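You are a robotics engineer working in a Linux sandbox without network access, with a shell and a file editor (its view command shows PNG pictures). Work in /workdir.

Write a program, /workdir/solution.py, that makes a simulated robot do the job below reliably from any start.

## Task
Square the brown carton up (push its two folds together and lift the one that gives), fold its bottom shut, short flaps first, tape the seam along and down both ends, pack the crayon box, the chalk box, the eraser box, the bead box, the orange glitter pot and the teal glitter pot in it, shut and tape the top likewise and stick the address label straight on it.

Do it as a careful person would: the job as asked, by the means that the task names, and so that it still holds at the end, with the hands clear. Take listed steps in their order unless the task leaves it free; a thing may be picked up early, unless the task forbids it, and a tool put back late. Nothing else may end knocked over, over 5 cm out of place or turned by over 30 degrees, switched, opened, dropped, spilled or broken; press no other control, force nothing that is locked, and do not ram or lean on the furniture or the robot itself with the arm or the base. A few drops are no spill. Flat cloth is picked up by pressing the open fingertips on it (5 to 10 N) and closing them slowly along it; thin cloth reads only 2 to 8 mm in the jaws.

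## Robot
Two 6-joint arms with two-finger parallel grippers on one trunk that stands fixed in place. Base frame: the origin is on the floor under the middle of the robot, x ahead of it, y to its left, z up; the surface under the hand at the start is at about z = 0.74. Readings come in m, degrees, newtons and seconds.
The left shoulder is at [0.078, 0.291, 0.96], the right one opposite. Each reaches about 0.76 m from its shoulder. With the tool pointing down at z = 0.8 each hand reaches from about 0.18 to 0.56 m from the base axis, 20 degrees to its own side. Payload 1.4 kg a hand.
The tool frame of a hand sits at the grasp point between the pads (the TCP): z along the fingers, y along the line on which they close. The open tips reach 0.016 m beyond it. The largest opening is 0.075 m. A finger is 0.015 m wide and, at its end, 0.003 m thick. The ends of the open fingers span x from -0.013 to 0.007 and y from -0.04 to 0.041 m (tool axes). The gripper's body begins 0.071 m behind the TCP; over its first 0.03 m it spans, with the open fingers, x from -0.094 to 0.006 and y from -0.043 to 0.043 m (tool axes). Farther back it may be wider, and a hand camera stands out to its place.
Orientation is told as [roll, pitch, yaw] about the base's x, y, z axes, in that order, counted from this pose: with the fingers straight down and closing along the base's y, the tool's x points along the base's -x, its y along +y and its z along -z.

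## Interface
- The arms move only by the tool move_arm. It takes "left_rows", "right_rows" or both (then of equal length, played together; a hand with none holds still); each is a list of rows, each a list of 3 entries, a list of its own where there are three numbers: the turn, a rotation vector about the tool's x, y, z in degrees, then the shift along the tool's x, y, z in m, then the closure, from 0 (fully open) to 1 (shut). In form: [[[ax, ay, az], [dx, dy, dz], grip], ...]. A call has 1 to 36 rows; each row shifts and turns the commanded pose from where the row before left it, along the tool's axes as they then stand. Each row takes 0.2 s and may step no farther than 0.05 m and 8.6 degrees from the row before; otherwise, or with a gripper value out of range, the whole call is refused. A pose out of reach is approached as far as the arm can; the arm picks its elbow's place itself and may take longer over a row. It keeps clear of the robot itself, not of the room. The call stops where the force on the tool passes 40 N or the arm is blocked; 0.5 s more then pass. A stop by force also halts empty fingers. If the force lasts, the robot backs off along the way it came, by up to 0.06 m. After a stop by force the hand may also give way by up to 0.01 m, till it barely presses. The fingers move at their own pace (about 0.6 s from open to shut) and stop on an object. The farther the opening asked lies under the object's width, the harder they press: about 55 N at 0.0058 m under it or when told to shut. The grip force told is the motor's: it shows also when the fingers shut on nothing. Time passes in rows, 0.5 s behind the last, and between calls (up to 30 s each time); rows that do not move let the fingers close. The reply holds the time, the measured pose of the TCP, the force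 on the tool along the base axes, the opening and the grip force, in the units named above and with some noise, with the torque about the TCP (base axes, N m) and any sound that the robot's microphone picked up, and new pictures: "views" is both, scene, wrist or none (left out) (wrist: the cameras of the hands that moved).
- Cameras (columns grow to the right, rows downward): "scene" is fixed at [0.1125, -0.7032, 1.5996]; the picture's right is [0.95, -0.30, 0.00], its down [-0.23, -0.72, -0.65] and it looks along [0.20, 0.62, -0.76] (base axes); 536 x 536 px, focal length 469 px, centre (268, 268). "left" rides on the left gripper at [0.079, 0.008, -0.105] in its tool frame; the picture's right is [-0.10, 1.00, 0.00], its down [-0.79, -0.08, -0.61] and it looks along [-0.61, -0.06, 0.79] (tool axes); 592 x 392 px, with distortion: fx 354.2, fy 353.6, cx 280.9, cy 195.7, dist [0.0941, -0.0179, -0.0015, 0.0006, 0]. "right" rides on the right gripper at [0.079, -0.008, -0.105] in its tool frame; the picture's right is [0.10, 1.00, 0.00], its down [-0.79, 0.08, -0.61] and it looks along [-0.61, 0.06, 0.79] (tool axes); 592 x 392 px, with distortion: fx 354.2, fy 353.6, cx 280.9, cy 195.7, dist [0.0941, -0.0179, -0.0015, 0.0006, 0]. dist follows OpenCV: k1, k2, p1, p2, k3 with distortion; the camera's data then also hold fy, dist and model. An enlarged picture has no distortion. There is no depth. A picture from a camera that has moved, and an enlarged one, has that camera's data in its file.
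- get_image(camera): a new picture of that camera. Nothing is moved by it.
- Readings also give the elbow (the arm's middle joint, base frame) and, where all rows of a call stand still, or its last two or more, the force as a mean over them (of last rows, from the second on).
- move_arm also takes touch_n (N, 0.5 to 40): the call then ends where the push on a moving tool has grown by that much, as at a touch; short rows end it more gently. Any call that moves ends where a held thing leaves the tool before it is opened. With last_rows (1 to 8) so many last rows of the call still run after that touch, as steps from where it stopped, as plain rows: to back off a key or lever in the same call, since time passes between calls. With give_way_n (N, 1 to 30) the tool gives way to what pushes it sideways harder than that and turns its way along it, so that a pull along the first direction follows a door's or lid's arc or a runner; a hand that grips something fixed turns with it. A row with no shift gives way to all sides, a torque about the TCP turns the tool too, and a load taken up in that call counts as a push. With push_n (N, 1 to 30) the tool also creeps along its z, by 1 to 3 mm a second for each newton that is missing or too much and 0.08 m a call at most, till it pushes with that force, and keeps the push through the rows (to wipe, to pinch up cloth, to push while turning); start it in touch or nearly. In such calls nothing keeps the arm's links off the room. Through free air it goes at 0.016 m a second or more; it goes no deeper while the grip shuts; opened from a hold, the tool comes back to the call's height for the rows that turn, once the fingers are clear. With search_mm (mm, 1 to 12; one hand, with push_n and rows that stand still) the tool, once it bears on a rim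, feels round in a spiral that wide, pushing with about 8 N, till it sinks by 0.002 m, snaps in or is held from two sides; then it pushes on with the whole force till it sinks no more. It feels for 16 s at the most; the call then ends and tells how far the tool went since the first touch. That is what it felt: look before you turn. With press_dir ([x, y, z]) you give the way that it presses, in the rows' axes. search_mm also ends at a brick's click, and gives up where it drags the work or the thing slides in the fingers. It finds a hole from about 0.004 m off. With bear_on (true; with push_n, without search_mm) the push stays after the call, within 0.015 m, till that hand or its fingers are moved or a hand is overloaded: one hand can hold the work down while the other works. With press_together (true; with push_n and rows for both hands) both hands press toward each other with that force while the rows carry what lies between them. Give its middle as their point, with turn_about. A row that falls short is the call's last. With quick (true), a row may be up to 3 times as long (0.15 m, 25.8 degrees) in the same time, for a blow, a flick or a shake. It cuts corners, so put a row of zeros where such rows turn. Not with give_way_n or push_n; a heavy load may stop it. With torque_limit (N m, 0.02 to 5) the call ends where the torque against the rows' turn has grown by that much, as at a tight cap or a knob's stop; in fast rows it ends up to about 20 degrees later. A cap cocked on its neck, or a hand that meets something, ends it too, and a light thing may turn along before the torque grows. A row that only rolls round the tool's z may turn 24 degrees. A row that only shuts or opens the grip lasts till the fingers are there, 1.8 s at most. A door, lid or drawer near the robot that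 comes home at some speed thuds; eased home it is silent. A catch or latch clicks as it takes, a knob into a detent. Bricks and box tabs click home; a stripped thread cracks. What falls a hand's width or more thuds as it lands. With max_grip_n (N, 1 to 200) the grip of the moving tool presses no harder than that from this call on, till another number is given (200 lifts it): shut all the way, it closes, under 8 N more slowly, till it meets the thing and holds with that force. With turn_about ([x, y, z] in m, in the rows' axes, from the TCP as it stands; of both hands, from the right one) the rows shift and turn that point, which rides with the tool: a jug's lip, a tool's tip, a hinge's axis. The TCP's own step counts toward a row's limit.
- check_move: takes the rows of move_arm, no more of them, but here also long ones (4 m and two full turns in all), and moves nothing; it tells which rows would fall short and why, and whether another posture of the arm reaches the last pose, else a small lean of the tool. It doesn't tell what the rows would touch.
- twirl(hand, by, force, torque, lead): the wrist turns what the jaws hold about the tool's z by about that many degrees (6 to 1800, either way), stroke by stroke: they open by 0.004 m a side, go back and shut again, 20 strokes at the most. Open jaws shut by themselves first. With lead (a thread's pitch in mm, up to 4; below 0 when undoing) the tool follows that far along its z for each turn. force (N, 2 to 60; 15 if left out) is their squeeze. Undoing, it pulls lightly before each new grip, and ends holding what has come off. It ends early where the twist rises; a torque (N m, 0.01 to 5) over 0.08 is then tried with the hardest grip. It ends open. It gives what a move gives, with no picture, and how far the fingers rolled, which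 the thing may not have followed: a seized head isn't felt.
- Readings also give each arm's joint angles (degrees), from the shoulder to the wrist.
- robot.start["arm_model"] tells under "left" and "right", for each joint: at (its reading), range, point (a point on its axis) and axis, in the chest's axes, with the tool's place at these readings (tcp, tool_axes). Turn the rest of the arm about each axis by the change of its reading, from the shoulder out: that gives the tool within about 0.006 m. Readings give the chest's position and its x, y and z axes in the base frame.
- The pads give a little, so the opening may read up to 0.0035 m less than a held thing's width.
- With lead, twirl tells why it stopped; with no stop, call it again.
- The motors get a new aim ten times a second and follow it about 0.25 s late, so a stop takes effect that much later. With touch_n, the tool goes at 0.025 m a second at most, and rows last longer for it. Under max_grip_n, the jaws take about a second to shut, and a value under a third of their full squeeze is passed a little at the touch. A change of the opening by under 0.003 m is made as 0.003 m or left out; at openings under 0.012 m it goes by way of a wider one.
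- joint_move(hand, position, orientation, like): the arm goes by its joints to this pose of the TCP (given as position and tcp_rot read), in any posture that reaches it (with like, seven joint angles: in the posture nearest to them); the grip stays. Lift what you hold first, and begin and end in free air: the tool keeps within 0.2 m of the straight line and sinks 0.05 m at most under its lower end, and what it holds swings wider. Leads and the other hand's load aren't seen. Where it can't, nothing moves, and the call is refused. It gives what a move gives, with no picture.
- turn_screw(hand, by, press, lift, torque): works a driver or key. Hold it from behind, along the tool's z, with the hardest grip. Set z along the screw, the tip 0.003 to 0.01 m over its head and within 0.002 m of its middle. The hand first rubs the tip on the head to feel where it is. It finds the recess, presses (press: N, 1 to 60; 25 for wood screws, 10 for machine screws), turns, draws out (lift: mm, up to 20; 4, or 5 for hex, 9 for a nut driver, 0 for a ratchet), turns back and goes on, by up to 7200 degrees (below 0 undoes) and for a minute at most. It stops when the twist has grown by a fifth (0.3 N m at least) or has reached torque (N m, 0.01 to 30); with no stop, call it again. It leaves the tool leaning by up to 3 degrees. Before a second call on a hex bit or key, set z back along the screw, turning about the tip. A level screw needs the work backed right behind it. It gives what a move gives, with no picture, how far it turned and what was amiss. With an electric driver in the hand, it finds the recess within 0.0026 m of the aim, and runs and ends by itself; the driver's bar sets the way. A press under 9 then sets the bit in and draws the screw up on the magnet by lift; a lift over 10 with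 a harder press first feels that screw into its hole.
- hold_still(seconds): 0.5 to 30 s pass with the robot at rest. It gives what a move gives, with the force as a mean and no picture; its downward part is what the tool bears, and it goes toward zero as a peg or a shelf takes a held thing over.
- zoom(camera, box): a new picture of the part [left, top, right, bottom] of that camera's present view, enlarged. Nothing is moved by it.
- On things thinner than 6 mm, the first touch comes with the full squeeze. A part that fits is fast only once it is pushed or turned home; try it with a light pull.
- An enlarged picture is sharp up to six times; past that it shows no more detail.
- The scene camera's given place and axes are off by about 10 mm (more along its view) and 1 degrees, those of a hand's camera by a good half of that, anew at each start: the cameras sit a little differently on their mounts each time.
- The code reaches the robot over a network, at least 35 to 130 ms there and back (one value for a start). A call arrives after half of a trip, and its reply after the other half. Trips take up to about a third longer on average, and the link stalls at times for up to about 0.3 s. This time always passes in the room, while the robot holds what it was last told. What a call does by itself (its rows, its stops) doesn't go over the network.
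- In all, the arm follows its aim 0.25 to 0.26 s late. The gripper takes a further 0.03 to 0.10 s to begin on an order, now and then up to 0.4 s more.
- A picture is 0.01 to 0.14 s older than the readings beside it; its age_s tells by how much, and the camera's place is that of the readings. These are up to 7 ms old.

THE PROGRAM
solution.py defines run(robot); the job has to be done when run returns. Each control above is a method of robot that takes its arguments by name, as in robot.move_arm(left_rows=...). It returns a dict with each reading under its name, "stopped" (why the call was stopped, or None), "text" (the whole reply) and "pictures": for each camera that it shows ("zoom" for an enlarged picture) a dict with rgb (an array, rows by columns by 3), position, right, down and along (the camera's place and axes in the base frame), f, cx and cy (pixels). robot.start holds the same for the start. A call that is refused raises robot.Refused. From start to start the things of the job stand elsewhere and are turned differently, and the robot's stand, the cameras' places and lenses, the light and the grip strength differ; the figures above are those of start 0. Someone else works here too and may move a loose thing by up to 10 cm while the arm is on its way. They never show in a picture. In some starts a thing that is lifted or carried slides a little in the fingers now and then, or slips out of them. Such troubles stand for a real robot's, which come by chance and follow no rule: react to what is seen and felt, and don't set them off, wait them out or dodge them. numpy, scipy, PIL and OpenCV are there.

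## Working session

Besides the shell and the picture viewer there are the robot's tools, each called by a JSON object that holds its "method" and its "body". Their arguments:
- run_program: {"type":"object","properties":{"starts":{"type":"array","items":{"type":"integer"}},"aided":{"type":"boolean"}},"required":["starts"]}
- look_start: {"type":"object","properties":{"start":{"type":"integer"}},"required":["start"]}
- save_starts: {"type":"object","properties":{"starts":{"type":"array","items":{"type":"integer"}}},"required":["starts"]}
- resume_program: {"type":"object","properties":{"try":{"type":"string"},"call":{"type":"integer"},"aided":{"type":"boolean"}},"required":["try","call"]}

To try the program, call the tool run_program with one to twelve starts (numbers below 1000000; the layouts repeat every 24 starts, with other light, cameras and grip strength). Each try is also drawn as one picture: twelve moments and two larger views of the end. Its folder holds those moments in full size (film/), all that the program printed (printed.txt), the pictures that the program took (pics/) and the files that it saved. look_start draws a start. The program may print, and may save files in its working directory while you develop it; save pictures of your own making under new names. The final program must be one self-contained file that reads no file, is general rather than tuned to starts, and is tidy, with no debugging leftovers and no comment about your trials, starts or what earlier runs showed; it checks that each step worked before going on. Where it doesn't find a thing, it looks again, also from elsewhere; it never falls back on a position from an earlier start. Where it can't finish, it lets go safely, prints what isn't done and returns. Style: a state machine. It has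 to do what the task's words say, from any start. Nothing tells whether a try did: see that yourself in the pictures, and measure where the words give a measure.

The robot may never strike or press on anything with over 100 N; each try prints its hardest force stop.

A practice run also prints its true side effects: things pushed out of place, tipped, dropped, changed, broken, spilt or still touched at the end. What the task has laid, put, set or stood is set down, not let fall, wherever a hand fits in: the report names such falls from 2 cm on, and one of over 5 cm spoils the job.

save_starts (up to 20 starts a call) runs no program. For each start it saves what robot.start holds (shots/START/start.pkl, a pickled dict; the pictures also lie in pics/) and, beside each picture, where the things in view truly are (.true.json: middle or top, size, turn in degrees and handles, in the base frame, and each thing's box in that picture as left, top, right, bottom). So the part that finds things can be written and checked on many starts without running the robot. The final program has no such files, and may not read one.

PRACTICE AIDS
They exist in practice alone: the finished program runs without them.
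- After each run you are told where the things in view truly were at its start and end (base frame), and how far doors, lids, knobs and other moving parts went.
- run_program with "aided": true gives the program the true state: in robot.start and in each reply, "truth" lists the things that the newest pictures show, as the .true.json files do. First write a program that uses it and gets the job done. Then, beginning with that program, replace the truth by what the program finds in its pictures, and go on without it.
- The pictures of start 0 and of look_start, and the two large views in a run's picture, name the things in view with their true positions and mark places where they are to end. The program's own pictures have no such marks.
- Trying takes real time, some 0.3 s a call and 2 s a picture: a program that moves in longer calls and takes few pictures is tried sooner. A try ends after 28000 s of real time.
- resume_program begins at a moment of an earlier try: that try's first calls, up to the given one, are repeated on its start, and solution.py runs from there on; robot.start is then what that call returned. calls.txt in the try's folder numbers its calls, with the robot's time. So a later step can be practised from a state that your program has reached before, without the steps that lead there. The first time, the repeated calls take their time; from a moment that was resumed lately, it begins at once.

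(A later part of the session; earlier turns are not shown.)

```bash
cd /workdir; sed -i "s/{'fold': ('tape',),/{'fold': ('tape',), 'centre': ('tape',),/" dev/y3.py; dev/b.sh dev/y3.py 123_start0/241 123_start12/272 123_start2/148 123_start17/229
```

```text
resume: runs/123_start0/ck_0241_centre.pkl at 459.2
resume: runs/123_start12/ck_0272_tape.pkl at 513.8
resume: runs/123_start2/ck_0148_stand_up.pkl at 219.8
resume: runs/123_start17/ck_0229_tape.pkl at 464.5
```

{"method": "resume_program", "body": {"try": "123_start2", "call": 148, "aided": true}}

```text
start 2: the program ran to its end; ended at 327 s after 51 calls; force stops 0; side effects: none; picture: runs/124_start2/film.png
truly, at the start (base frame, m): brown carton middle [0.333, 0.212, 0.742], turned -61.0 degrees; crayon box middle [0.295, 0.417, 0.75], turned -59.0 degrees; brown carton inside top [0.299, 0.193, 0.818], turned -61.0 degrees; chalk box middle [0.506, 0.414, 0.752], turned 155.0 degrees; eraser box middle [0.546, 0.533, 0.754], turned 162.0 degrees; bead box middle [0.392, 0.407, 0.755], turned -84.0 degrees; orange glitter pot middle [0.451, 0.524, 0.761], turned 104.0 degrees; teal glitter pot middle [0.529, 0.222, 0.761], turned -93.0 degrees; address label middle [0.281, -0.347, 0.815], turned -81.0 degrees; brown carton back bottom flap middle [0.332, 0.04, 0.751], turned to 0.0 degrees (shut 90.0, open 0.0); brown carton left top flap middle [0.389, 0.277, 0.748], turned to 0.0 degrees (shut 90.0, open 0.0); brown carton left wall middle [0.319, 0.238, 0.748], turned to 2.0 degrees (shut 90.0, open 0.0); brown carton front top flap middle [0.407, 0.252, 0.742], turned to 0.0 degrees (shut 90.0, open 0.0); brown carton back wall middle [0.405, 0.08, 0.751], turned to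 178.0 degrees (shut 90.0, open 0.0); brown carton front bottom flap middle [0.26, 0.172, 0.742], turned to 0.0 degrees (shut 90.0, open 0.0); brown carton left bottom flap middle [0.249, 0.2, 0.748], turned to 0.0 degrees (shut 90.0, open 0.0)
truly, at the end (base frame, m): brown carton middle [0.425, -0.108, 0.861], turned -37.0 degrees; crayon box middle [0.314, 0.48, 0.75], turned 5.0 degrees; brown carton inside top [0.471, -0.047, 0.901], turned -37.0 degrees; chalk box middle [0.506, 0.414, 0.752], turned 155.0 degrees; eraser box middle [0.546, 0.533, 0.754], turned 162.0 degrees; bead box middle [0.394, 0.407, 0.755], turned -82.0 degrees; orange glitter pot middle [0.451, 0.524, 0.761], turned 104.0 degrees; teal glitter pot middle [0.529, 0.222, 0.761], turned -93.0 degrees; address label middle [0.281, -0.347, 0.815], turned -81.0 degrees; red tape gun middle [0.293, -0.515, 0.769], turned 21.0 degrees; label feeder middle [0.306, -0.343, 0.777], turned -81.0 degrees
truly, parts that move: brown carton back bottom flap turns from 90 (shut) to 0 (open) degrees: 0 at the start, -5.2 to 1.1 on the way, 0.3 at the end; brown carton left top flap turns from 90 (shut) to 0 (open) degrees: 0 at the start, 0 to 0.8 on the way, 0.3 at the end; brown carton left wall turns from 90 (shut) to 0 (open) degrees: 2 at the start, 2 to 132.4 on the way, 87.9 at the end; brown carton front top flap turns from 90 (shut) to 0 (open) degrees: 0 at the start, 0 to 1.2 on the way, 1.2 at the end; brown carton back wall turns from 90 (shut) to 0 (open) degrees: 178 at the start, 47.6 to 178 on the way, 92.1 at the end; brown carton front bottom flap turns from 90 (shut) to 0 (open) degrees: 0 at the start, 0 to 0.7 on the way, 0.7 at the end; brown carton left bottom flap turns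 from 90 (shut) to 0 (open) degrees: 0 at the start, 0 to 0 on the way, 0 at the end; brown carton back top flap turns from 90 (shut) to 0 (open) degrees: 0 at the start, 0 to 1.1 on the way, 1.1 at the end
state fold todo 10
```

{"method": "resume_program", "body": {"try": "123_start0", "call": 241, "aided": true}}

```text
start 0: the program ran to its end; ended at 527 s after 50 calls; force stops 0; side effects: none; picture: runs/125_start0/film.png
truly, at the start (base frame, m): crayon box middle [0.272, 0.198, 0.75], turned -115.0 degrees; brown carton inside top [0.337, -0.084, 0.818], turned 14.0 degrees; chalk box middle [0.277, 0.436, 0.752], turned -82.0 degrees; eraser box middle [0.384, 0.414, 0.754], turned -60.0 degrees; bead box middle [0.553, 0.399, 0.755], turned 106.0 degrees; orange glitter pot middle [0.448, 0.275, 0.761], turned -117.0 degrees; teal glitter pot middle [0.443, 0.186, 0.761], turned -160.0 degrees; address label middle [0.406, -0.489, 0.815], turned -103.0 degrees; brown carton left wall middle [0.298, -0.053, 0.748], turned to 2.0 degrees (shut 90.0, open 0.0); brown carton left top flap middle [0.279, 0.024, 0.748], turned to 0.0 degrees (shut 90.0, open 0.0); brown carton left bottom flap middle [0.318, -0.13, 0.748], turned to 0.0 degrees (shut 90.0, open 0.0); brown carton front top flap middle [0.307, 0.036, 0.742], turned to 0.0 degrees (shut 90.0, open 0.0); brown carton front bottom flap middle [0.348, -0.127, 0.742], turned to 0.0 degrees (shut 90.0, open 0.0); brown carton back wall middle [0.473, -0.009, 0.751], turned to 178.0 degrees (shut 90.0, open 0.0); brown carton back top flap middle [0.452, 0.073, 0.751], turned to 0.0 degrees (shut 90.0, open 0.0); red tape gun middle [0.344, -0.275, 0.769], turned 9.0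 degrees
truly, at the end (base frame, m): brown carton middle [0.429, -0.135, 0.861], turned -28.0 degrees; crayon box middle [0.35, 0.299, 0.75], turned -30.0 degrees; brown carton inside top [0.464, -0.067, 0.901], turned -28.0 degrees; chalk box middle [0.277, 0.436, 0.752], turned -82.0 degrees; eraser box middle [0.384, 0.414, 0.754], turned -60.0 degrees; bead box middle [0.553, 0.399, 0.755], turned 106.0 degrees; orange glitter pot middle [0.448, 0.275, 0.761], turned -117.0 degrees; teal glitter pot middle [0.472, 0.337, 0.761], turned -125.0 degrees; address label middle [0.406, -0.489, 0.815], turned -103.0 degrees; red tape gun middle [0.247, -0.425, 0.769], turned 49.0 degrees; label feeder middle [0.431, -0.495, 0.777], turned -103.0 degrees
truly, parts that move: brown carton left wall turns from 90 (shut) to 0 (open) degrees: 2 at the start, 2 to 132.1 on the way, 87.3 at the end; brown carton left top flap turns from 90 (shut) to 0 (open) degrees: 0 at the start, -0.8 to 0.4 on the way, -0.8 at the end; brown carton left bottom flap turns from 90 (shut) to 0 (open) degrees: 0 at the start, -0.2 to 103.4 on the way, 60.7 at the end; brown carton front top flap turns from 90 (shut) to 0 (open) degrees: 0 at the start, -0.3 to 3.7 on the way, -0.3 at the end; brown carton front bottom flap turns from 90 (shut) to 0 (open) degrees: 0 at the start, -0.7 to 0 on the way, -0.7 at the end; brown carton back wall turns from 90 (shut) to 0 (open) degrees: 178 at the start, 47.9 to 178 on the way, 92.7 at the end; brown carton back top flap turns from 90 (shut) to 0 (open) degrees: 0 at the start, -3.5 to 1.4 on the way, 0.3 at the end; brown carton back bottom flap turns from 90 (shut) to 0 (open) degrees: 0 at the start, -34.3 to 0.5 on the way, -8.4 at the end
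fold: the left flap is not between the jaws
state review todo 10
```

{"method": "resume_program", "body": {"try": "123_start12", "call": 272, "aided": true}}

```text
start 12: the program ran to its end; ended at 652 s after 76 calls; force stops 0; side effects: none; picture: runs/126_start12/film.png
truly, at the start (base frame, m): brown carton middle [0.397, 0.204, 0.742], turned -90.0 degrees; crayon box middle [0.587, 0.189, 0.75], turned 38.0 degrees; brown carton inside top [0.357, 0.204, 0.818], turned -90.0 degrees; chalk box middle [0.353, 0.5, 0.752], turned 122.0 degrees; eraser box middle [0.683, 0.383, 0.754], turned 34.0 degrees; bead box middle [0.46, 0.548, 0.755], turned -141.0 degrees; orange glitter pot middle [0.454, 0.361, 0.761], turned 73.0 degrees; teal glitter pot middle [0.462, 0.461, 0.761], turned 142.0 degrees; address label middle [0.425, -0.325, 0.815], turned -90.0 degrees; brown carton back bottom flap middle [0.314, 0.054, 0.751], turned to 0.0 degrees (shut 90.0, open 0.0); brown carton back wall middle [0.398, 0.054, 0.751], turned to 178.0 degrees (shut 90.0, open 0.0); brown carton front bottom flap middle [0.313, 0.204, 0.742], turned to 0.0 degrees (shut 90.0, open 0.0); brown carton back top flap middle [0.482, 0.055, 0.751], turned to 0.0 degrees (shut 90.0, open 0.0); brown carton left bottom flap middle [0.317, 0.234, 0.748], turned to 0.0 degrees (shut 90.0, open 0.0); brown carton left wall middle [0.397, 0.234, 0.748], turned to 2.0 degrees (shut 90.0, open 0.0); red tape gun middle [0.464, -0.186, 0.769], turned 2.0 degrees
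truly, at the end (base frame, m): brown carton middle [0.428, -0.122, 0.861], turned -33.0 degrees; crayon box middle [0.597, 0.482, 0.75], turned 49.0 degrees; brown carton inside top [0.47, -0.057, 0.901], turned -33.0 degrees; chalk box middle [0.353, 0.5, 0.752], turned 122.0 degrees; eraser box middle [0.683, 0.383, 0.754], turned 34.0 degrees; bead box middle [0.46, 0.548, 0.755], turned -141.0 degrees; orange glitter pot middle [0.429, 0.397, 0.761], turned 118.0 degrees; teal glitter pot middle [0.462, 0.461, 0.761], turned 142.0 degrees; address label middle [0.425, -0.325, 0.815], turned -90.0 degrees; red tape gun middle [0.276, -0.329, 0.769], turned 75.0 degrees
truly, parts that move: brown carton back bottom flap turns from 90 (shut) to 0 (open) degrees: 0 at the start, -29.1 to 90.3 on the way, 90.2 at the end; brown carton back wall turns from 90 (shut) to 0 (open) degrees: 178 at the start, 51.4 to 178 on the way, 91.9 at the end; brown carton front bottom flap turns from 90 (shut) to 0 (open) degrees: 0 at the start, -2.8 to 90.3 on the way, 90.2 at the end; brown carton back top flap turns from 90 (shut) to 0 (open) degrees: 0 at the start, -1.2 to 4.4 on the way, -0.3 at the end; brown carton left bottom flap turns from 90 (shut) to 0 (open) degrees: 0 at the start, 0 to 108.5 on the way, 89.9 at the end; brown carton left wall turns from 90 (shut) to 0 (open) degrees: 2 at the start, 2 to 128.6 on the way, 88.1 at the end; brown carton left top flap turns from 90 (shut) to 0 (open) degrees: 0 at the start, -1.4 to 0 on the way, -1.3 at the end; brown carton front top flap turns from 90 (shut) to 0 (open) degrees: 0 at the start, -0.5 to 4.4 on the way, 1.2 at the end
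state turn todo 9
```

```bash
cd /workdir; W=170 dev/r.sh 124_start2 | grep -v "attitude" | cut -c1-170 | head -24; echo; W=250 dev/r.sh 125_start0 | sed 's/ l (2[34][0-9],5[0-9]*,9[0-9]*)[^|]*|//' | cut -c1-170
```

```text
== stand_up #148 t220 wall 0
   #150 carton (374,145,814) -64 th71 (-1,3,10,-5) o0.98 c1.97 s1.00 | 
  stand (45, 15, -1, 45, 0.02) 9
#155 t247 pinched l (446,129,974) e(0,-1,-3) r(0,0,0) f(4,-1,-3) w3 F4 L(10,-9,10) | r (130,-601,930) e(-2,1,-4) r(1,0,0) f(0,0,4) w0 F4 L(-10,9,10)
   #156 pinched T(448,175,869) -83 tilt51  Kb:-5
#157 t251 stood l (554,-10,945) e(0,6,11) r(0,-1,0) f(3,-3,-2) w3 F5 L(10,9,-10) | r (130,-601,930) e(-2,1,-4) r(1,0,0) f(0,0,3) w0 F3 L(-10,9,10)
   #158 stood T(474,-58,879) -47 tilt12 
== true_up #161 t255 wall 39
   #162 carton (483,-52,861) -34 th69 (3,0,-3,2) o0.92 c1.63 s0.99 | 
  hold right F (0.0, -36, 1) (12,19,20,22,24,22,20,21,5,18,33)
  hold left L (-0.05, 48, -1) (31,29,23,21,17,21,23,23,16,23,15)
#172 t279 both l (501,21,965) e(-2,2,1) r(0,0,0) f(5,-2,-4) w2 F3 L(10,9,-10) | r (566,-111,933) e(-6,0,-16) r(-1,3,0) f(0,0,3) w2 F9 L(-10,9,-10)
   #173 both T(482,-59,864) -46 
#174 t283 squared l (478,36,968) e(0,-6,3) r(-1,-1,-2) f(-1,1,1) w2 F5 L(-10,9,-10) | r (548,-125,939) e(-6,-10,-10) r(-2,2,-1) f(1,2,0) w3 F9 L(10,-9,-10)
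   #175 squared T(476,-57,866) -40 
#176 t288 trued l (477,38,967) e(-1,-3,2) r(-1,-1,0) f(-1,1,1) w2 F3 L(-10,9,-10) | r (524,-88,977) e(3,2,-7) r(0,0,0) f(-6,-2,6) w45 F3 L(-10,-9,10)
   #177 trued T(470,-52,864) -40  Rb:22
== crease #177 t288 wall 93
   #179 carton (470,-46,861) -37 th85 (1,24,-4,5) o0.91 c1.66 s0.98 |  Rb:22
  stance F (0.0, 18, -15) (15,13,16,16,18,17,11)
#184 t307 bear l (476,42,963) e(-2,1,-2) r(0,0,1) f(-1,1,1) w2 F2 L(-10,9,-10) | r (467,-7,961) e(-5,5,2) r(2,2,1) f(1,1,-6) w0 F11 L(-10,9,-10)
   #185 bear T(470,-48,862) -39  Rb:50
#186 t308 bear l (476,42,963) e(-2,1,-2) r(0,0,1) f(-1,1,1) w3 F3 L(-10,9,-10) | r (465,-3,954) e(3,0,9) r(2,0,0) f(2,3,-9) w0 F10 L(-10,9,-10)
   #187 bear T(470,-48,861) -39  Rb:56

== centre #241 t459 wall 0
== fold #241 t459 wall 0
  stance F (0.0, 15, -15) (18,18,18,18,17,17,17,16)
  stance N (0.005, 9, -5) (32,24,24,22,22,15,16,15)
  hold left L (-0.09, 64, -1) (33,34,34,30,32,17,17)
  hold left R (0.08, -56, 1) (43,26,34,35,25,38,42)
  attitude right (16,20,11,20,22,20,22,20,21,20,22,20,22,20,22,20,22,20,22,20,22) (31,26,-91)
#247 t472 bear r (341,32,971) e(-1,1,6) r(0,0,0) f(1,-2,-5) w0 F10 L(10,-9,10)
   #248 bear T(434,-53,861) -36  Kb:-8 Lb:13 Rb:56
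#249 t474 bear r (359,22,965) e(0,1,7) r(1,0,0) f(1,-1,-5) w0 F9 L(10,-9,10)
   #250 bear T(436,-53,861) -36  Kb:-8 Lb:29 Rb:56
#251 t475 bear r (375,11,949) e(3,0,3) r(0,-1,0) f(0,-1,-5) w0 F7 L(10,-9,10)
   #252 bear T(437,-52,861) -35  Kb:-8 Lb:48 Rb:56
#253 t476 bear r (384,0,930) e(4,3,-1) r(0,-1,0) f(0,-2,-4) w0 F7 L(10,-9,10)
   #254 bear T(436,-54,861) -35  Kb:-8 Lb:64 Rb:56
#255 t477 bear r (383,0,921) e(-1,6,4) r(1,0,1) f(1,0,-6) w0 F9 L(-10,9,-10)
   #256 bear T(436,-55,861) -35  Kb:-8 Lb:70 Rb:60
#257 t478 bear r (371,0,916) e(-14,7,9) r(2,4,0) f(3,0,-10) w0 F9 L(-10,9,-10)
   #258 bear T(436,-55,861) -35  Kb:-8 Lb:71 Rb:56
#258 t478 near r (371,0,916) e(-14,7,9) r(2,4,0) f(3,0,-10) w0 F9 L(-10,9,-10)
   #259 near T(436,-55,861) -35  Kb:-8 Lb:71 Rb:56
#271 t501 bear l (427,48,912) e(3,-6,10) r(-2,-2,-1) f(4,-3,-9) w36 F9 L(10,16,-10) | r (409,-2,932) e(-10,5,-6) r(0,3,1) f(2,0,-7) w0 F4 L(23,9,-7)
   #272 bear T(455,-64,861) -32  Kb:-8 Lb:94 Rb:81
#273 t502 bear l (427,48,912) e(3,-6,10) r(-2,-2,-1) f(4,-4,-9) w36 F8 L(10,16,-10) | r (409,-1,927) e(-7,4,-6) r(0,3,0) f(3,-1,-6) w0 F5 L(23,9,-10)
   #274 bear T(455,-65,861) -32  Kb:-8 Lb:94 Rb:84
#275 t503 bear l (427,48,912) e(3,-6,10) r(-2,-2,-1) f(4,-4,-9) w36 F8 L(10,16,-10) | r (412,-1,924) e(-3,2,-4) r(0,2,0) f(4,-1,-6) w0 F5 L(23,9,-10)
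   #276 bear T(457,-65,861) -31  Kb:-8 Lb:94 Rb:85
#277 t504 bear l (427,48,913) e(4,-6,11) r(-2,-2,-1) f(4,-3,-9) w36 F8 L(10,16,-10) | r (422,-1,909) e(8,-3,-1) r(0,-1,-1) f(1,-1,-5) w0 F11 L(23,-9,10)
   #278 bear T(464,-68,861) -28  Kb:-8 Lb:91 Rb:94
#279 t505 bear l (427,48,913) e(4,-6,11) r(-2,-2,-1) f(4,-3,-9) w36 F8 L(10,16,-10) | r (422,-2,908) e(7,-2,3) r(0,-2,-1) f(1,-1,-5) w0 F9 L(23,-9,4)
   #280 bear T(464,-68,861) -28  Kb:-8 Lb:91 Rb:94
#280 t505 toe l (427,48,913) e(4,-6,11) r(-2,-2,-1) f(4,-3,-9) w36 F8 L(10,16,-10) | r (422,-2,908) e(7,-2,3) r(0,-2,-1) f(1,-1,-5) w0 F9 L(23,-9,4)
   #281 toe T(464,-68,861) -28  Kb:-8 Lb:91 Rb:94
#282 t507 foot l (410,71,956) e(3,2,3) r(-1,-1,0) f(-6,3,3) w36 F4 L(-10,-9,10) | r (420,0,900) e(11,-4,-4) r(0,-1,-1) f(-1,3,-7) w0 F11 L(-10,9,-10)
   #283 foot T(464,-68,861) -28  Kb:-8 Lb:103 Rb:100
#284 t510 trouble l (387,51,930) e(-5,5,-16) r(2,3,-1) f(-7,3,6) w0 F3 L(10,9,-10) | r (420,0,899) e(11,-4,-5) r(0,-1,-1) f(-1,2,-7) w0 F9 L(-10,9,-10)
   #285 trouble T(464,-68,861) -28  Kb:-8 Lb:103 Rb:100
TROUBLE fold the left flap is not between the jaws @fold:2859>left_flap:1621
== review #291 t527 wall 75
end #291 t527 wall 75 ['fold the bottom shut and tape it', 'pack the crayon box', 'pack the chalk box', 'pack the eraser box', 'pack the bead box', 'pack the orange glitt
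```

```bash
cd /workdir; W=150 dev/r.sh 126_start12 290 400
```

```text
  #291 (-121,-42,-15,3,0) (-120,1,-44) trim (0,-1,9)
  #292 (-120,-42,-15,5,0) (-121,1,-44) trim (0,-1,11)
  #293 (-120,-31,-15,5,0) (-118,3,-33) trim (0,-3,12)
  #294 (-120,-22,-15,5,0) (-118,2,-27) trim (0,-5,15)
  #295 (-120,-15,-15,5,0) (-118,-2,-10) trim (0,-4,12)
  #296 (-120,-11,-15,4,0) (-118,-2,-10) trim (0,-3,11)
  #297 (-120,-8,-15,4,0) (-119,-1,-10) trim (0,-2,12)
  #298 (-120,-5,-15,4,0) (-118,0,-2) trim (0,-2,10)
  #299 (-118,-2,-15,4,0) (-113,1,5) trim (0,-3,6)
  #300 (-113,1,-13,3,0) (-112,-1,7) trim (0,-2,3)
  #301 (-112,4,-13,3,0) (-112,-2,7) trim (-1,-1,1)
  #302 (-112,7,-13,3,-1) (-111,-1,8) trim (-1,0,1)
  #303 (-111,10,-12,3,-1) (-97,2,11) trim (-1,-1,-2)
  #304 (-97,12,-8,2,-3) (-65,5,11) trim (-13,-5,-8)
  #305 (-61,12,10,0,-6) (-60,-1,11) trim (-1,-4,0)
  #306 (-70,12,8,0,-6) (-64,-1,10) trim (-5,-3,0)
  #307 (-45,12,14,0,-6) (-58,-1,11) trim (3,-2,0)
  #308 (-20,12,20,0,-6) (-26,0,11) trim (6,-2,0)
#308 t568 begun l (420,-16,917) e(7,-5,7) r(-1,-3,0) f(-1,0,-14) w70 F16 L(14,12,-10) | r (464,-26,1117) e(4,-4,-2) r(-1,-1,0) f(1,2,-7) w22 F6 L(-10,
   #309 begun T(468,-56,861) -36  Kb:90 Fb:90 Lb:90
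  attitude left (16,16,10,16,16,16,16) (-15,-85,-50)
#314 t583 held l (498,-8,916) e(0,0,4) r(-1,1,0) f(2,-2,-18) w0 F22 L(16,12,-10) | r (463,-25,1116) e(3,-4,-3) r(-1,-1,0) f(0,1,-6) w22 F5 L(-10,9,-10
   #315 held T(468,-56,861) -35  Kb:90 Fb:90 Lb:90 Rb:90
  #316 (10,12,28,0,-6) (9,0,11) trim (7,-2,0)
  #317 (45,12,36,0,-6) (45,1,11) trim (7,-3,0)
  #318 (75,12,44,0,-6) (75,2,11) trim (7,-4,0)
  #319 (99,12,50,0,-6) (98,2,11) trim (7,-5,0)
  #320 (105,9,52,0,-3) (114,0,-1) trim (2,-5,0)
  #321 (114,-8,52,-3,0) (114,0,-14) trim (1,-6,3)
  #322 (114,-15,52,-9,0) (107,-1,-10) trim (0,-5,1)
  #323 (114,-30,52,-9,0) (107,-2,-25) trim (0,-4,-2)
  #324 (114,-42,52,-9,0) (106,-2,-39) trim (0,-3,-4)
  #325 t598 move_arm !!  heard: snap
  #325 (114,-42,38,-7,0) (105,-1,-42) trim (0,-2,-4)
  #326 (114,-42,25,-7,0) (110,-4,-43) trim (0,0,-3)
#327 t602 cut l (499,-9,916) e(1,-2,4) r(-1,1,0) f(1,-1,-18) w0 F22 L(16,12,-10) | r (308,88,1144) e(2,2,-5) r(1,0,0) f(-6,-6,7) w22 F8 L(-7,-9,10)
   #328 cut T(472,-58,861) -34  Kb:90 Fb:90 Lb:90 Rb:90
   #335 gun (273,-328) 75 o0.82 c1.50 s0.29 err (-3,1) 0
== check_tape #338 t628 wall 162
   #339 carton (467,-58,861) -34 th90 (90,90,90,90) o0.97 c1.96 s1.00 | 
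  tape seen [1. 1. 1.]
== turn #348 t652 wall 177
end #348 t652 wall 177 ['pack the crayon box', 'pack the chalk box', 'pack the eraser box', 'pack the bead box', 'pack the orange glitter pot', 'pack 
```

```bash
cd /workdir; python3 - <<'EOF'
exec(open('dev/ed.py').read())
between('d_body', '    def bear(self', '    def drag(self', '''    def bear(self, hand, way, along=vec(1, 1, 1)):
        """Go through (pose, force) steps against something that yields, pressing harder where the hand lags along these axes."""
        more = np.zeros(3)
        for pose, force in way:
            self.move(**{hand: (pose, force + more)}, speed=.06)
            more = more + .7 * along * self.arms[hand].wanting; dbg("bear")
            more *= min(1, 5 / (norm(more) + 1e-9))

''')
between('g2_flaps', 'def press_flap(', 'def lean_far_flap', '''def press_flap(body, carton, side, keys, way):
    """Lead the claw from above a short flap down onto it, mostly downward so that the table holds the carton."""
    def force(angle, radius, part, _):
        lean = np.clip(98 - angle, 5, 20) if part is TOE else np.clip(90 - angle, 0, 15)
        size = (.12 + .002 * angle) / radius if part is TOE else min(3 / sin(max(angle, 0) + lean), 7)
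        return size * (sin(lean) * carton.hinge(side).R[:, 0] - cos(lean) * Z)

    body.right.presses_at = (BALL + TOE) / 2 if side == NEAR else ARCH
    body.approach("right", way[0], 1, 0)
    body.move(right=way[1], speed=.06)
    body.bear("right", [(pose, force(*key)) for pose, key in zip(way[2:], keys[2:])], vec(.15, .15, 1))


''')
between('g2_flaps', 'class Folding:', '        longs = ', '''class Folding:
    """The plan for shutting the upper flaps, and its steps."""

    def __init__(self, body, eyes, carton):
        self.body, self.eyes, self.carton = body, eyes, carton
        shorts_down, one_down = self.shut(NEAR, FAR), self.shut(NEAR, FAR, LEFT)
''')
sub('g2_flaps', '[self.shorts_down], holds(-9, -7)', '[shorts_down], holds(-9, -7)')
sub('g2_flaps', 'keys, [self.one_down], [(.08', 'keys, [one_down], [(.08')
s=open('src/g2_flaps.py').read()
a=s.index('    def short_flaps(self, body):')
s=s[:a]+'''    def shut(self, *sides):
        return self.carton.folded(sides, 90)

    def follow(self, guess, **doubt):
        """See where the carton has slid to, and take the plan along."""
        pose = self.eyes.glance(guess, "left", **doubt).pose
        shift, self.carton = pose @ self.carton.pose.inverse(), self.carton._replace(pose=pose)
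        for poses in (self.foot, self.turn, self.fork, self.lean, self.pin):
            poses[:] = [shift @ pose for pose in poses]

    def short_flaps(self):
        """The right claw folds the near flap, a left finger takes it over, and the claw then stands on both."""
        body = self.body
        press_flap(body, self.carton, NEAR, self.toe_keys, self.toe); dbg("near")
        body.things["carton"] = self.shut(NEAR)
        body.approach("left", self.turn[0], closure(.035), 0)
        self.follow(self.shut(NEAR), bend=(10, 0, 0, 4))
        body.move([self.fork[0], (self.fork[1], -1 * Z), (self.fork[2], -5 * Z)], speed=.06); dbg("fork")
        body.move(right=[(self.toe[-2].shifted(.015 * Z), FREE), self.toe[3]], speed=.1); dbg("off")
        press_flap(body, self.carton, FAR, self.foot_keys[:-1], self.foot[:-1]); dbg("toe")
        body.right.presses_at = (TOE + HEEL) / 2
        body.move((self.turn[1], FREE), (self.foot[-1], -5 * Z), speed=.08); dbg("foot")
        self.follow(self.shut(NEAR, FAR), bend=(0, 0, 0, 4))

    def left_flap(self):
        """The left hand turns the left flap over the short ones, and a right fingertip pins it."""
        body, footed = self.body, self.body.right.force.any()
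        if not footed:
            body.approach("left", self.turn[0], closure(.035), 0)
        body.move(left=[self.turn[1], 1, 1, 1, 1, self.turn[2], (self.turn[3], -2 * Z)], speed=.05, spin=25)
        if not body.left.pinching:
            raise Trouble("the left flap is not between the jaws")
        if footed:
            body.move(right=[(pose, FREE) for pose in self.lift], speed=.08, spin=25)
        body.bear("left", [(pose, -3 * Z) for pose in self.turn[4:6]]); dbg("68")
        body.things["carton"] = self.shut(NEAR, FAR).folded([LEFT], 69)
        body.right.presses_at = TIP
        body.approach("right", self.pin[0].shifted(.03 * Z), 1, 0); arms("above")
        body.move(right=(self.pin[0], -5 * Z), speed=.06); dbg("on")
        body.move(left=[(closure(.02), FREE)] * 2 + [self.turn[6], drawn_back(self.turn[6], .02)], speed=.08); dbg("out")
        body.move(right=(self.pin[1], -6 * Z), speed=.04); arms("flat")
        body.move(right=-12 * Z); dbg("pinned")
        body.things["carton"] = self.shut(NEAR, FAR, LEFT)
        if (body.right.tip - self.pin[1] @ TIP)[2] > .011:
            raise Trouble("the left flap does not go down")

    def right_flap(self):
        """The left hand leans the right flap in, presses it down and holds both long flaps with its open jaws."""
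        body, lean = self.body, self.lean
        body.approach("left", lean[0].shifted(.015 * Z), closure(.045), 0)
        self.follow(self.shut(NEAR, FAR, LEFT), bend=(0, 0, 5, 0))
        body.move(left=[*lean[:2], 1, 1, 1, 1, *lean[2:6], *[closure(.045)] * 3, lean[6]], speed=.08, spin=30); dbg("leaned")
        body.things["carton"] = self.shut(NEAR, FAR, LEFT).folded([RIGHT], 32)
        carton = hold_shut(body, self.eyes, body.things["carton"])
        body.move(right=[FREE, body.right.aimed.shifted(.04 * Z)], speed=.1)
        return carton
'''
open('src/g2_flaps.py','w').write(s)
between('h_job', '    def fold(self):', '    def see_flaps', '''    def fold(self):
        folding = Folding(self.body, self.eyes, self.carton._replace(corner=90.0))
        if self.carton.upper[LEFT] < 30:
            folding.short_flaps()
        folding.left_flap()
        self.carton = folding.right_flap()
        return "tape"

''')
sub('g7_see', "guess, spread=.008, turn=3, **doubt); seen(\"carton\", fit, cameras, guess, doubt)", "guess, spread=.011, turn=4, **doubt); seen(\"carton\", fit, cameras, guess, doubt)")
sub('g3_tape', "(.004, .016, .028), forces) for forces in ((3.5, 2.5, 1.5), (0, -1.5, -4))]", "(.004, .016, .026), forces) for forces in ((3.5, 2.5, 1), (0, -1.5, -5))]")
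sub('g3_tape', '''        for x in (max(self.roller[0] + .004, -.085), -.07, -.045, -.02):
''', '''        for x in np.linspace(self.roller[0] + .004, -.02, 4):
''')
sub('g3_tape', '''            self.roll(wall + past, z, -15 + 300 * past, *push)''', '''            self.roll(wall + past, z, -15 + 300 * past, *push)''')
EOF
grep -n "Folding\|folding\|one_down\|shorts_down" dev/dry.py
cat > dev/y3.py <<'EOF'
SNAPS = True
def experiment(job, body):
    drive(job, {'fold': ('turn',), 'centre': ('turn',), 'tape': ('turn',), 'stand_up': ('fold',)}[job.state], 0)
EOF
dev/b.sh dev/y3.py 123_start0/241
```

```text
48:_lf=Folding.left_flap
51:Folding.left_flap=lf
resume: runs/123_start0/ck_0241_centre.pkl at 459.2
```

{"method": "resume_program", "body": {"try": "123_start0", "call": 241, "aided": true}}

```text
start 0: the program ran to its end; ended at 602 s after 92 calls; force stops 0; side effects: none; picture: runs/127_start0/film.png
truly, at the start (base frame, m): crayon box middle [0.272, 0.198, 0.75], turned -115.0 degrees; brown carton inside top [0.337, -0.084, 0.818], turned 14.0 degrees; chalk box middle [0.277, 0.436, 0.752], turned -82.0 degrees; eraser box middle [0.384, 0.414, 0.754], turned -60.0 degrees; bead box middle [0.553, 0.399, 0.755], turned 106.0 degrees; orange glitter pot middle [0.448, 0.275, 0.761], turned -117.0 degrees; teal glitter pot middle [0.443, 0.186, 0.761], turned -160.0 degrees; address label middle [0.406, -0.489, 0.815], turned -103.0 degrees; brown carton left wall middle [0.298, -0.053, 0.748], turned to 2.0 degrees (shut 90.0, open 0.0); brown carton left top flap middle [0.279, 0.024, 0.748], turned to 0.0 degrees (shut 90.0, open 0.0); brown carton left bottom flap middle [0.318, -0.13, 0.748], turned to 0.0 degrees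 (shut 90.0, open 0.0); brown carton front top flap middle [0.307, 0.036, 0.742], turned to 0.0 degrees (shut 90.0, open 0.0); brown carton front bottom flap middle [0.348, -0.127, 0.742], turned to 0.0 degrees (shut 90.0, open 0.0); brown carton back wall middle [0.473, -0.009, 0.751], turned to 178.0 degrees (shut 90.0, open 0.0); brown carton back top flap middle [0.452, 0.073, 0.751], turned to 0.0 degrees (shut 90.0, open 0.0); red tape gun middle [0.344, -0.275, 0.769], turned 9.0 degrees
truly, at the end (base frame, m): brown carton middle [0.387, -0.149, 0.895], turned -56.0 degrees; crayon box middle [0.35, 0.299, 0.75], turned -30.0 degrees; chalk box middle [0.277, 0.436, 0.752], turned -82.0 degrees; eraser box middle [0.384, 0.414, 0.754], turned -60.0 degrees; bead box middle [0.553, 0.399, 0.755], turned 106.0 degrees; orange glitter pot middle [0.448, 0.275, 0.761], turned -117.0 degrees; teal glitter pot middle [0.472, 0.337, 0.761], turned -125.0 degrees; address label middle [0.406, -0.489, 0.815], turned -103.0 degrees; red tape gun middle [0.247, -0.425, 0.769], turned 49.0 degrees; label feeder middle [0.431, -0.495, 0.777], turned -103.0 degrees; brown carton right top flap middle [0.381, -0.283, 0.819], turned to 0.9 degrees (shut 90.0, open 0.0)
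truly, parts that move: brown carton left wall turns from 90 (shut) to 0 (open) degrees: 2 at the start, 2 to 92.5 on the way, 89.2 at the end; brown carton left top flap turns from 90 (shut) to 0 (open) degrees: 0 at the start, -0.8 to 2.9 on the way, 1.3 at the end; brown carton left bottom flap turns from 90 (shut) to 0 (open) degrees: 0 at the start, -0.4 to 98 on the way, 67.1 at the end; brown carton front top flap turns from 90 (shut) to 0 (open) degrees: 0 at the start, -0.3 to 1.2 on the way, 1.1 at the end; brown carton front bottom flap turns from 90 (shut) to 0 (open) degrees: 0 at the start, -3 to 0 on the way, -0.7 at the end; brown carton back wall turns from 90 (shut) to 0 (open) degrees: 178 at the start, 87.5 to 178 on the way, 90.8 at the end; brown carton back top flap turns from 90 (shut) to 0 (open) degrees: 0 at the start, 0 to 0 on the way, -0 at the end; brown carton back bottom flap turns from 90 (shut) to 0 (open) degrees: -8.4 at the start, -17.2 to 41.4 on the way, 8.4 at the end
fold: left hand out of reach, approached as far as the arm can: row 14 (row 14: the arm would meet the rob
state review todo 10
```

```bash
cd /workdir; W=250 dev/r.sh 127_start0 250 | sed 's/ l (2[34][0-9],5[0-9]*,9[0-9]*)[^|]*|//; s/ L([-0-9,]*)//g' | cut -c1-150
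```

```text
   #250 bear T(441,-46,861) -32  Kb:-8 Lb:44 Rb:56
#251 t474 bear r (390,-5,926) e(11,-2,-6) r(-1,-2,0) f(0,-2,-5) w0 F8
   #252 bear T(443,-55,861) -31  Kb:-8 Lb:67 Rb:56
#253 t475 bear r (383,-5,915) e(-1,1,-2) r(0,1,0) f(2,0,-8) w0 F9
   #254 bear T(450,-61,861) -32  Kb:-8 Lb:71 Rb:56
#255 t476 bear r (373,-1,912) e(-12,6,5) r(2,3,1) f(3,0,-11) w0 F10
   #256 bear T(450,-61,861) -32  Kb:-8 Lb:70 Rb:56
#256 t476 near r (373,-1,912) e(-12,6,5) r(2,3,1) f(3,0,-11) w0 F10
   #257 near T(450,-61,861) -32  Kb:-8 Lb:70 Rb:56
   #263 carton (453,-51,861) -33 th90 (73,63,-2,-4) o0.92 c1.49 s0.87 |  Kb:-8 Lb:70 Rb:56
#264 t494 fork l (442,52,914) e(4,2,12) r(-1,-1,0) f(11,-9,-13) w35 F14 | r (377,-3,909) e(-8,3,2) r(0,2,0) f(2,0,-9) w0 F8
   #265 fork T(458,-68,861) -33  Kb:-8 Lb:70 Rb:56
#266 t496 off l (443,51,914) e(6,1,12) r(-1,-2,0) f(9,-7,-12) w35 F12 | r (358,21,954) e(0,0,-4) r(-1,1,0) f(1,2,1) w0 F7
   #267 off T(460,-69,861) -32  Kb:-8 Lb:70 Rb:56
#273 t506 bear l (444,50,914) e(7,0,12) r(-2,-2,0) f(6,-6,-11) w36 F9 | r (422,0,944) e(-12,10,6) r(1,2,1) f(3,-1,-6) w0 F5
   #274 bear T(465,-70,861) -31  Kb:-10 Lb:69 Rb:68
#275 t508 bear l (444,50,914) e(7,0,12) r(-2,-2,0) f(6,-5,-10) w36 F10 | r (422,0,939) e(-10,9,6) r(1,2,1) f(3,-1,-6) w0 F5
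   #276 bear T(466,-71,861) -30  Kb:-10 Lb:69 Rb:73
#277 t508 bear l (444,50,914) e(7,0,12) r(-2,-2,0) f(6,-5,-10) w36 F8 | r (421,1,933) e(-9,9,5) r(1,2,1) f(2,-1,-6) w0 F6
   #278 bear T(466,-71,861) -30  Kb:-10 Lb:69 Rb:77
#279 t510 bear l (444,50,914) e(7,0,12) r(-1,-2,0) f(6,-5,-10) w36 F8 | r (423,2,932) e(-6,5,22) r(2,1,0) f(1,0,-9) w0 F12
   #280 bear T(466,-70,861) -30  Kb:-10 Lb:69 Rb:77
#281 t511 bear l (445,50,914) e(7,0,12) r(-1,-2,0) f(5,-5,-10) w36 F8 | r (423,3,930) e(-7,6,25) r(2,2,-1) f(3,-1,-12) w0 F11
   #282 bear T(466,-70,861) -30  Kb:-10 Lb:72 Rb:80
#282 t511 toe l (445,50,914) e(7,0,12) r(-1,-2,0) f(5,-5,-10) w36 F8 | r (423,3,930) e(-7,6,25) r(2,2,-1) f(3,-1,-12) w0 F11
   #283 toe T(466,-70,861) -30  Kb:-10 Lb:72 Rb:80
#284 t513 foot l (413,75,917) e(-8,10,-35) r(4,4,1) f(-18,12,17) w36 F16 | r (399,25,932) e(-25,24,28) r(4,5,1) f(6,-4,-9) w0 F11
   #285 foot T(444,-45,866) -25  Kb:-17 Lb:77 Rb:86
   #287 carton (446,-35,861) -24 th90 (90,90,-2,-12) o0.95 c1.46 s0.91 |  Kb:-17 Lb:77 Rb:86
#290 t524 bear l (388,48,947) e(7,8,11) r(-6,-2,4) f(-7,-1,0) w3 F8 | r (437,-20,989) e(1,-4,-10) r(-1,1,0) f(1,1,3) w0 F3
   #291 bear T(451,-35,886) -19 tilt18  Kb:30 Lb:89 Rb:84
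#292 t526 bear l (384,45,949) e(6,11,25) r(-11,-4,6) f(-9,-3,-5) w3 F10 | r (433,-25,983) e(-2,-9,-17) r(-4,1,1) f(2,1,5) w0 F5
   #293 bear T(459,-29,893) -13 tilt22  Kb:41 Lb:92 Rb:85
#293 t526 68 l (384,45,949) e(6,11,25) r(-11,-4,6) f(-9,-3,-5) w3 F10 | r (433,-25,983) e(-2,-9,-17) r(-4,1,1) f(2,1,5) w0 F5
   #294 68 T(459,-29,894) -13 tilt22  Kb:41 Lb:92 Rb:85
#298 t536 above l (382,22,953) e(5,-12,29) r(-9,-4,0) f(-7,1,-9) w3 F11 | r (525,-19,978) e(12,14,17) r(3,-4,1) f(2,-4,-13) w0 F13
#299 t538 on l (386,24,952) e(8,-10,28) r(-9,-4,0) f(-11,1,-8) w3 F12 | r (530,-16,976) e(17,17,45) r(5,-8,0) f(4,-2,-15) w0 F14
   #300 on T(454,-52,887) -20 tilt25  Kb:39 Lb:91 Rb:83
#301 t540 out l (351,-17,942) e(10,-13,-2) r(-5,1,-2) f(-11,5,-1) w20 F8 | r (507,-36,937) e(-6,-3,6) r(0,0,-1) f(3,-1,-10) w0 F7
   #302 out T(421,-97,871) -13 tilt11  Kb:26 Lb:92 Rb:78
#303 t542 flat l (345,-20,940) e(4,-15,-4) r(-6,1,-2) f(-7,5,0) w20 F4 | r (504,-39,908) e(-8,-5,-4) r(-1,1,-1) f(2,-2,-8) w0 F5
#304 t543 pinned l (342,-20,939) e(1,-15,-4) r(-6,1,-2) f(-5,4,1) w20 F4 | r (499,-45,889) e(-13,-11,-23) r(-3,3,-1) f(1,-3,-9) w0 F8
   #305 pinned T(400,-115,871) -20 tilt8  Kb:27 Lb:92 Rb:79
  #306 t546 move_arm !! stopped in row 4 (left hand): the held thing left the tool; the commanded pose is now the measured one stopped in row 4 (left 
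   #312 carton (351,-95,861) -52 th90 (90,90,-3,90) o0.97 c1.32 s0.94 |  Kb:14 Lb:80 Rb:77
#314 t568 leaned l (284,-45,981) e(-1,0,2) r(-1,0,-1) f(-1,1,-1) w45 F3 | r (490,-67,866) e(-22,-34,-46) r(-6,7,-3) f(0,-1,-4) w0 F1
   #315 leaned T(346,-163,866) -53 tilt60  Kb:9 Lb:68 Rb:77
   #323 carton (350,-145,861) -49 th90 (90,90,57,90) o0.99 c1.23 s1.15 |  Kb:9 Lb:68 Rb:77
  #324 t584 move_arm !!  left hand out of reach, approached as far as the arm can: row 14 (row 14: the arm would meet the robot's body; short by 0.015
#324 t584 trouble l (285,14,837) e(0,0,0) r(0,0,0) f(0,0,0) w71 F3 | r (490,-67,866) e(-22,-33,-46) r(-6,7,-3) f(0,-1,-4) w0 F1
   #325 trouble T(346,-163,866) -53 tilt60  Kb:9 Lb:68 Rb:77
TROUBLE fold left hand out of reach, approached as far as the arm can: row 14 (row 14: the arm would meet the rob @fold:2872>right_flap:1656>hold_shut
== review #333 t602 wall 203
end #333 t602 wall 203 ['fold the bottom shut and tape it', 'pack the crayon box', 'pack the chalk box', 'pack the eraser box', 'pack the bead box', '
```

```bash
cd /workdir; python3 - <<'EOF'
exec(open('dev/ed.py').read())
sub('g2_flaps', '''        lean = np.clip(98 - angle, 5, 20) if part is TOE else np.clip(90 - angle, 0, 15)
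        size = (.12 + .002 * angle) / radius if part is TOE''', '''        lean = np.interp(angle, (60, 92), (13, 5)) if part is TOE else np.clip(90 - angle, 0, 15)
        size = (.003 * angle + .06) / radius if part is TOE''')
sub('g2_flaps', '''[(max(62, start + 12), .047, TOE, 30), (80, .047, TOE, 26), (92, .047, TOE, 22)])''', '''[(max(62, start + 12), .05, TOE, 30), (74, .052, TOE, 27), (83, .052, TOE, 24), (90, .05, TOE, 22)])''')
sub('g2_flaps', '''(BALL + TOE) / 2 if side == NEAR else ARCH''', '''(BALL + 2 * TOE) / 3 if side == NEAR else ARCH''')
s=open('/workdir/dev/devlib.py').read()
s=s.replace("""def dbg(t):
    arms(t)
    if SNAPS: snap(t)""","""def dbg(t):
    if not SNAPS: return arms(t)
    b = SPY.job.body; C = b.things.get('carton'); c = b.look(C.pose.p + .03 * Z, .26); keep(c, t); F = true_frame(None)
    if F is not None and abs(F.R[2, 2]) > .9: G = level(*F.p, wrap(heading(F.R[:, 1]) - 90 + 38, 180) - 38)
    else: G = BASE
    log('#%d %s' % (SPY.calls, t), ' | '.join('%s %s e%s r%.0f f%s w%.0f' % (h[0], ints(1000 * G.local(a.tip)), ints(1000 * (a.tip - a.aimed @ TIP) @ G.R), norm(rotvec(a.pose.R @ a.aimed.R.T)), ints(a.felt @ G.R), 1000 * a.width) for h, a in b.arms.items() if norm(a.aimed.p - PARK[h].p) > .03), true_pose(), carton_truth())""")
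open('/workdir/dev/devlib.py','w').write(s)
EOF
cat > dev/y4.py <<'EOF'
SNAPS = True
def experiment(job, body):
    folding = Folding(body, job.eyes, job.carton._replace(corner=90.0))
    folding.short_flaps()
    folding.left_flap()
EOF
dev/b.sh dev/y4.py 123_start0/241
```

```text
resume: runs/123_start0/ck_0241_centre.pkl at 459.2
```

{"method": "resume_program", "body": {"try": "123_start0", "call": 241, "aided": true}}

```text
start 0: the program ran to its end; ended at 541 s after 64 calls; force stops 0; side effects: mailing back bottom is still touched; picture: runs/128_start0/film.png
truly, at the start (base frame, m): crayon box middle [0.272, 0.198, 0.75], turned -115.0 degrees; brown carton inside top [0.337, -0.084, 0.818], turned 14.0 degrees; chalk box middle [0.277, 0.436, 0.752], turned -82.0 degrees; eraser box middle [0.384, 0.414, 0.754], turned -60.0 degrees; bead box middle [0.553, 0.399, 0.755], turned 106.0 degrees; orange glitter pot middle [0.448, 0.275, 0.761], turned -117.0 degrees; teal glitter pot middle [0.443, 0.186, 0.761], turned -160.0 degrees; address label middle [0.406, -0.489, 0.815], turned -103.0 degrees; brown carton left wall middle [0.298, -0.053, 0.748], turned to 2.0 degrees (shut 90.0, open 0.0); brown carton left top flap middle [0.279, 0.024, 0.748], turned to 0.0 degrees (shut 90.0, open 0.0); brown carton left bottom flap middle [0.318, -0.13, 0.748], turned to 0.0 degrees (shut 90.0, open 0.0); brown carton front top flap middle [0.307, 0.036, 0.742], turned to 0.0 degrees (shut 90.0, open 0.0); brown carton front bottom flap middle [0.348, -0.127, 0.742], turned to 0.0 degrees (shut 90.0, open 0.0); brown carton back wall middle [0.473, -0.009, 0.751], turned to 178.0 degrees (shut 90.0, open 0.0); brown carton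 back top flap middle [0.452, 0.073, 0.751], turned to 0.0 degrees (shut 90.0, open 0.0); red tape gun middle [0.344, -0.275, 0.769], turned 9.0 degrees
truly, at the end (base frame, m): brown carton middle [0.403, -0.11, 0.861], turned -33.0 degrees; brown carton inside top [0.445, -0.045, 0.901], turned -33.0 degrees; chalk box middle [0.277, 0.436, 0.752], turned -82.0 degrees; eraser box middle [0.384, 0.414, 0.754], turned -60.0 degrees; bead box middle [0.553, 0.399, 0.755], turned 106.0 degrees; orange glitter pot middle [0.448, 0.275, 0.761], turned -117.0 degrees; teal glitter pot middle [0.472, 0.337, 0.761], turned -125.0 degrees; address label middle [0.406, -0.489, 0.815], turned -103.0 degrees; brown carton right bottom flap middle [0.506, -0.083, 0.903], turned to 90.0 degrees (shut 90.0, open 0.0); brown carton back bottom flap middle [0.471, -0.016, 0.907], turned to 90.3 degrees (shut 90.0, open 0.0); brown carton left bottom flap middle [0.389, -0.012, 0.903], turned to 90.0 degrees (shut 90.0, open 0.0); brown carton right wall middle [0.538, -0.105, 0.861], turned to 87.4 degrees (shut 90.0, open 0.0); brown carton left wall middle [0.358, 0.01, 0.861], turned to 87.4 degrees (shut 90.0, open 0.0); brown carton front bottom flap middle [0.403, -0.111, 0.945], turned to -1.4 degrees (shut 90.0, open 0.0); brown carton back wall middle [0.492, 0.016, 0.861], turned to 92.6 degrees (shut 90.0, open 0.0); brown carton right top flap middle [0.537, -0.105, 0.782], turned to 1.0 degrees (shut 90.0, open 0.0)
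truly, parts that move: brown carton left wall turns from 90 (shut) to 0 (open) degrees: 2 at the start, 2 to 88 on the way, 87.4 at the end; brown carton left top flap turns from 90 (shut) to 0 (open) degrees: 0 at the start, -0.8 to 0 on the way, -0.8 at the end; brown carton left bottom flap turns from 90 (shut) to 0 (open) degrees: 0 at the start, -0.2 to 106.1 on the way, 90 at the end; brown carton front top flap turns from 90 (shut) to 0 (open) degrees: 0 at the start, -0.3 to 1.4 on the way, 1.4 at the end; brown carton front bottom flap turns from 90 (shut) to 0 (open) degrees: 0 at the start, -1.5 to 0 on the way, -1.4 at the end; brown carton back wall turns from 90 (shut) to 0 (open) degrees: 178 at the start, 92 to 178 on the way, 92.6 at the end; brown carton back top flap turns from 90 (shut) to 0 (open) degrees: 0 at the start, 0 to 0 on the way, 0 at the end; brown carton back bottom flap turns from 90 (shut) to 0 (open) degrees: -8.4 at the start, -8.4 to 90.3 on the way, 90.3 at the end
state centre todo 10
```

```bash
cd /workdir; W=250 dev/r.sh 128_start0 243 | cut -c1-150
```

```text
#246 bear r (-125,21,111) e(-2,0,6) r1 f(2,-1,-5) w0 T(434,-52,861) -35  Kb:-8 Lb:14 Rb:56
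#248 bear r (-107,20,104) e(-2,0,7) r1 f(1,-1,-4) w0 T(436,-51,861) -35  Kb:-8 Lb:29 Rb:56
#250 bear r (-83,20,84) e(6,0,-1) r1 f(0,-1,-5) w0 T(437,-51,861) -35  Kb:-8 Lb:52 Rb:56
#252 bear r (-73,20,66) e(5,2,-5) r2 f(1,-2,-4) w0 T(440,-60,861) -34  Kb:-8 Lb:66 Rb:57
#254 bear r (-74,20,61) e(-1,2,-1) r1 f(1,1,-6) w0 T(440,-60,861) -34  Kb:-8 Lb:69 Rb:59
#256 bear r (-80,18,56) e(-9,-2,2) r3 f(1,2,-9) w0 T(440,-61,861) -34  Kb:-8 Lb:71 Rb:56
#258 bear r (-90,18,53) e(-17,-1,5) r4 f(3,1,-10) w0 T(440,-61,861) -34  Kb:-8 Lb:71 Rb:56
#259 near r (-90,18,53) e(-17,-1,5) r4 f(3,1,-10) w0 T(440,-61,861) -34  Kb:-8 Lb:71 Rb:56
   #264 carton (443,-52,861) -36 th90 (75,63,-2,-1) o0.93 c1.51 s0.87 |  Kb:-8 Lb:71 Rb:56
#266 fork l (-70,88,45) e(2,-1,4) r1 f(11,-2,-11) w36 | r (-79,16,40) e(-1,-5,-8) r3 f(2,0,-3) w0 T(444,-65,861) -34  Kb:-8 Lb:104 Rb:56
#268 off l (-70,88,44) e(2,-2,3) r1 f(10,-2,-11) w36 | r (-118,30,92) e(0,0,-5) r1 f(0,2,1) w0 T(444,-64,861) -33  Kb:-8 Lb:105 Rb:56
#274 bear l (-70,87,44) e(2,-2,3) r1 f(10,-2,-11) w36 | r (-45,34,75) e(-1,-1,-2) r1 f(-1,1,-6) w0 T(444,-64,861) -33  Kb:-8 Lb:105 Rb:70
#276 bear l (-70,87,44) e(2,-2,3) r1 f(10,-2,-11) w36 | r (-46,35,73) e(2,-1,1) r1 f(-1,2,-6) w0 T(444,-64,861) -33  Kb:-8 Lb:106 Rb:72
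#278 bear l (-70,87,44) e(2,-2,3) r1 f(10,-2,-11) w36 | r (-46,35,69) e(3,0,2) r1 f(-1,2,-6) w0 T(444,-64,861) -33  Kb:-8 Lb:106 Rb:75
#280 bear l (-70,85,44) e(2,-2,3) r1 f(10,-2,-11) w36 | r (-48,36,57) e(4,-1,8) r1 f(-1,1,-6) w0 T(445,-63,861) -33  Kb:-8 Lb:106 Rb:88
#282 bear l (-70,85,44) e(2,-2,3) r1 f(10,-2,-11) w36 | r (-48,36,52) e(3,-1,7) r1 f(0,1,-6) w0 T(445,-62,861) -33  Kb:-8 Lb:106 Rb:97
#283 toe l (-70,85,44) e(2,-2,3) r1 f(10,-2,-11) w36 | r (-48,36,52) e(3,-1,7) r1 f(0,1,-6) w0 T(445,-62,861) -33  Kb:-8 Lb:106 Rb:98
#285 foot l (-93,94,94) e(1,3,3) r1 f(-6,0,3) w36 | r (-49,36,34) e(10,-1,-8) r2 f(-2,2,-6) w0 T(445,-62,861) -33  Kb:-8 Lb:103 Rb:110
   #287 carton (445,-53,861) -33 th90 (90,90,-2,-5) o0.97 c1.53 s0.72 |  Kb:-8 Lb:103 Rb:110
#291 bear l (-93,39,78) e(4,-5,4) r3 f(-6,-1,1) w3 | r (-34,31,131) e(1,1,-7) r1 f(1,1,3) w0 T(446,-61,861) -35  Kb:49 Lb:85 Rb:89
#293 bear l (-90,30,65) e(1,-3,2) r3 f(-7,0,1) w3 | r (-29,25,131) e(1,1,-7) r1 f(1,1,2) w0 T(446,-53,862) -34  Kb:67 Lb:87 Rb:89
#294 68 l (-90,29,65) e(1,-3,2) r3 f(-7,0,1) w3 | r (-28,24,131) e(1,1,-7) r1 f(1,1,2) w0 T(446,-52,861) -34  Kb:67 Lb:87 Rb:89
#298 t534 above l (387,28,925) e(-1,2,1) r(-1,0,0) f(-4,2,0) w3 F4 L(10,9,-10) | r (513,-61,964) e(1,0,4) r(0,-1,0) f(1,0,-3) w0 F7 L(9,8,1)
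#300 on l (-92,30,62) e(-3,2,-1) r1 f(-4,0,0) w3 | r (57,15,77) e(-4,-8,8) r2 f(1,3,-7) w0 T(448,-47,861) -33  Kb:70 Lb:88 Rb:89
#302 out l (-104,-20,83) e(3,2,1) r0 f(-6,-1,0) w20 | r (57,15,75) e(-4,-9,5) r2 f(1,2,-6) w0 T(448,-47,861) -33  Kb:72 Lb:88 Rb:89
#303 t539 flat l (350,-5,944) e(3,1,0) r(0,0,0) f(-5,2,1) w20 F6 L(-10,9,10) | r (501,-70,912) e(-10,-8,0) r(-2,2,-1) f(2,1,-6) w0 F8 L(-10,9,-10)
#305 pinned l (-105,-19,83) e(2,3,0) r0 f(-5,-1,1) w20 | r (58,11,52) e(-3,-12,1) r2 f(1,2,-12) w0 T(448,-47,861) -33  Kb:90 Lb:90 Rb:90
end #305 t541 wall 126 ['fold the bottom shut and tape it', 'pack the crayon box', 'pack the chalk box', 'pack the eraser box', 'pack the bead box', '
```

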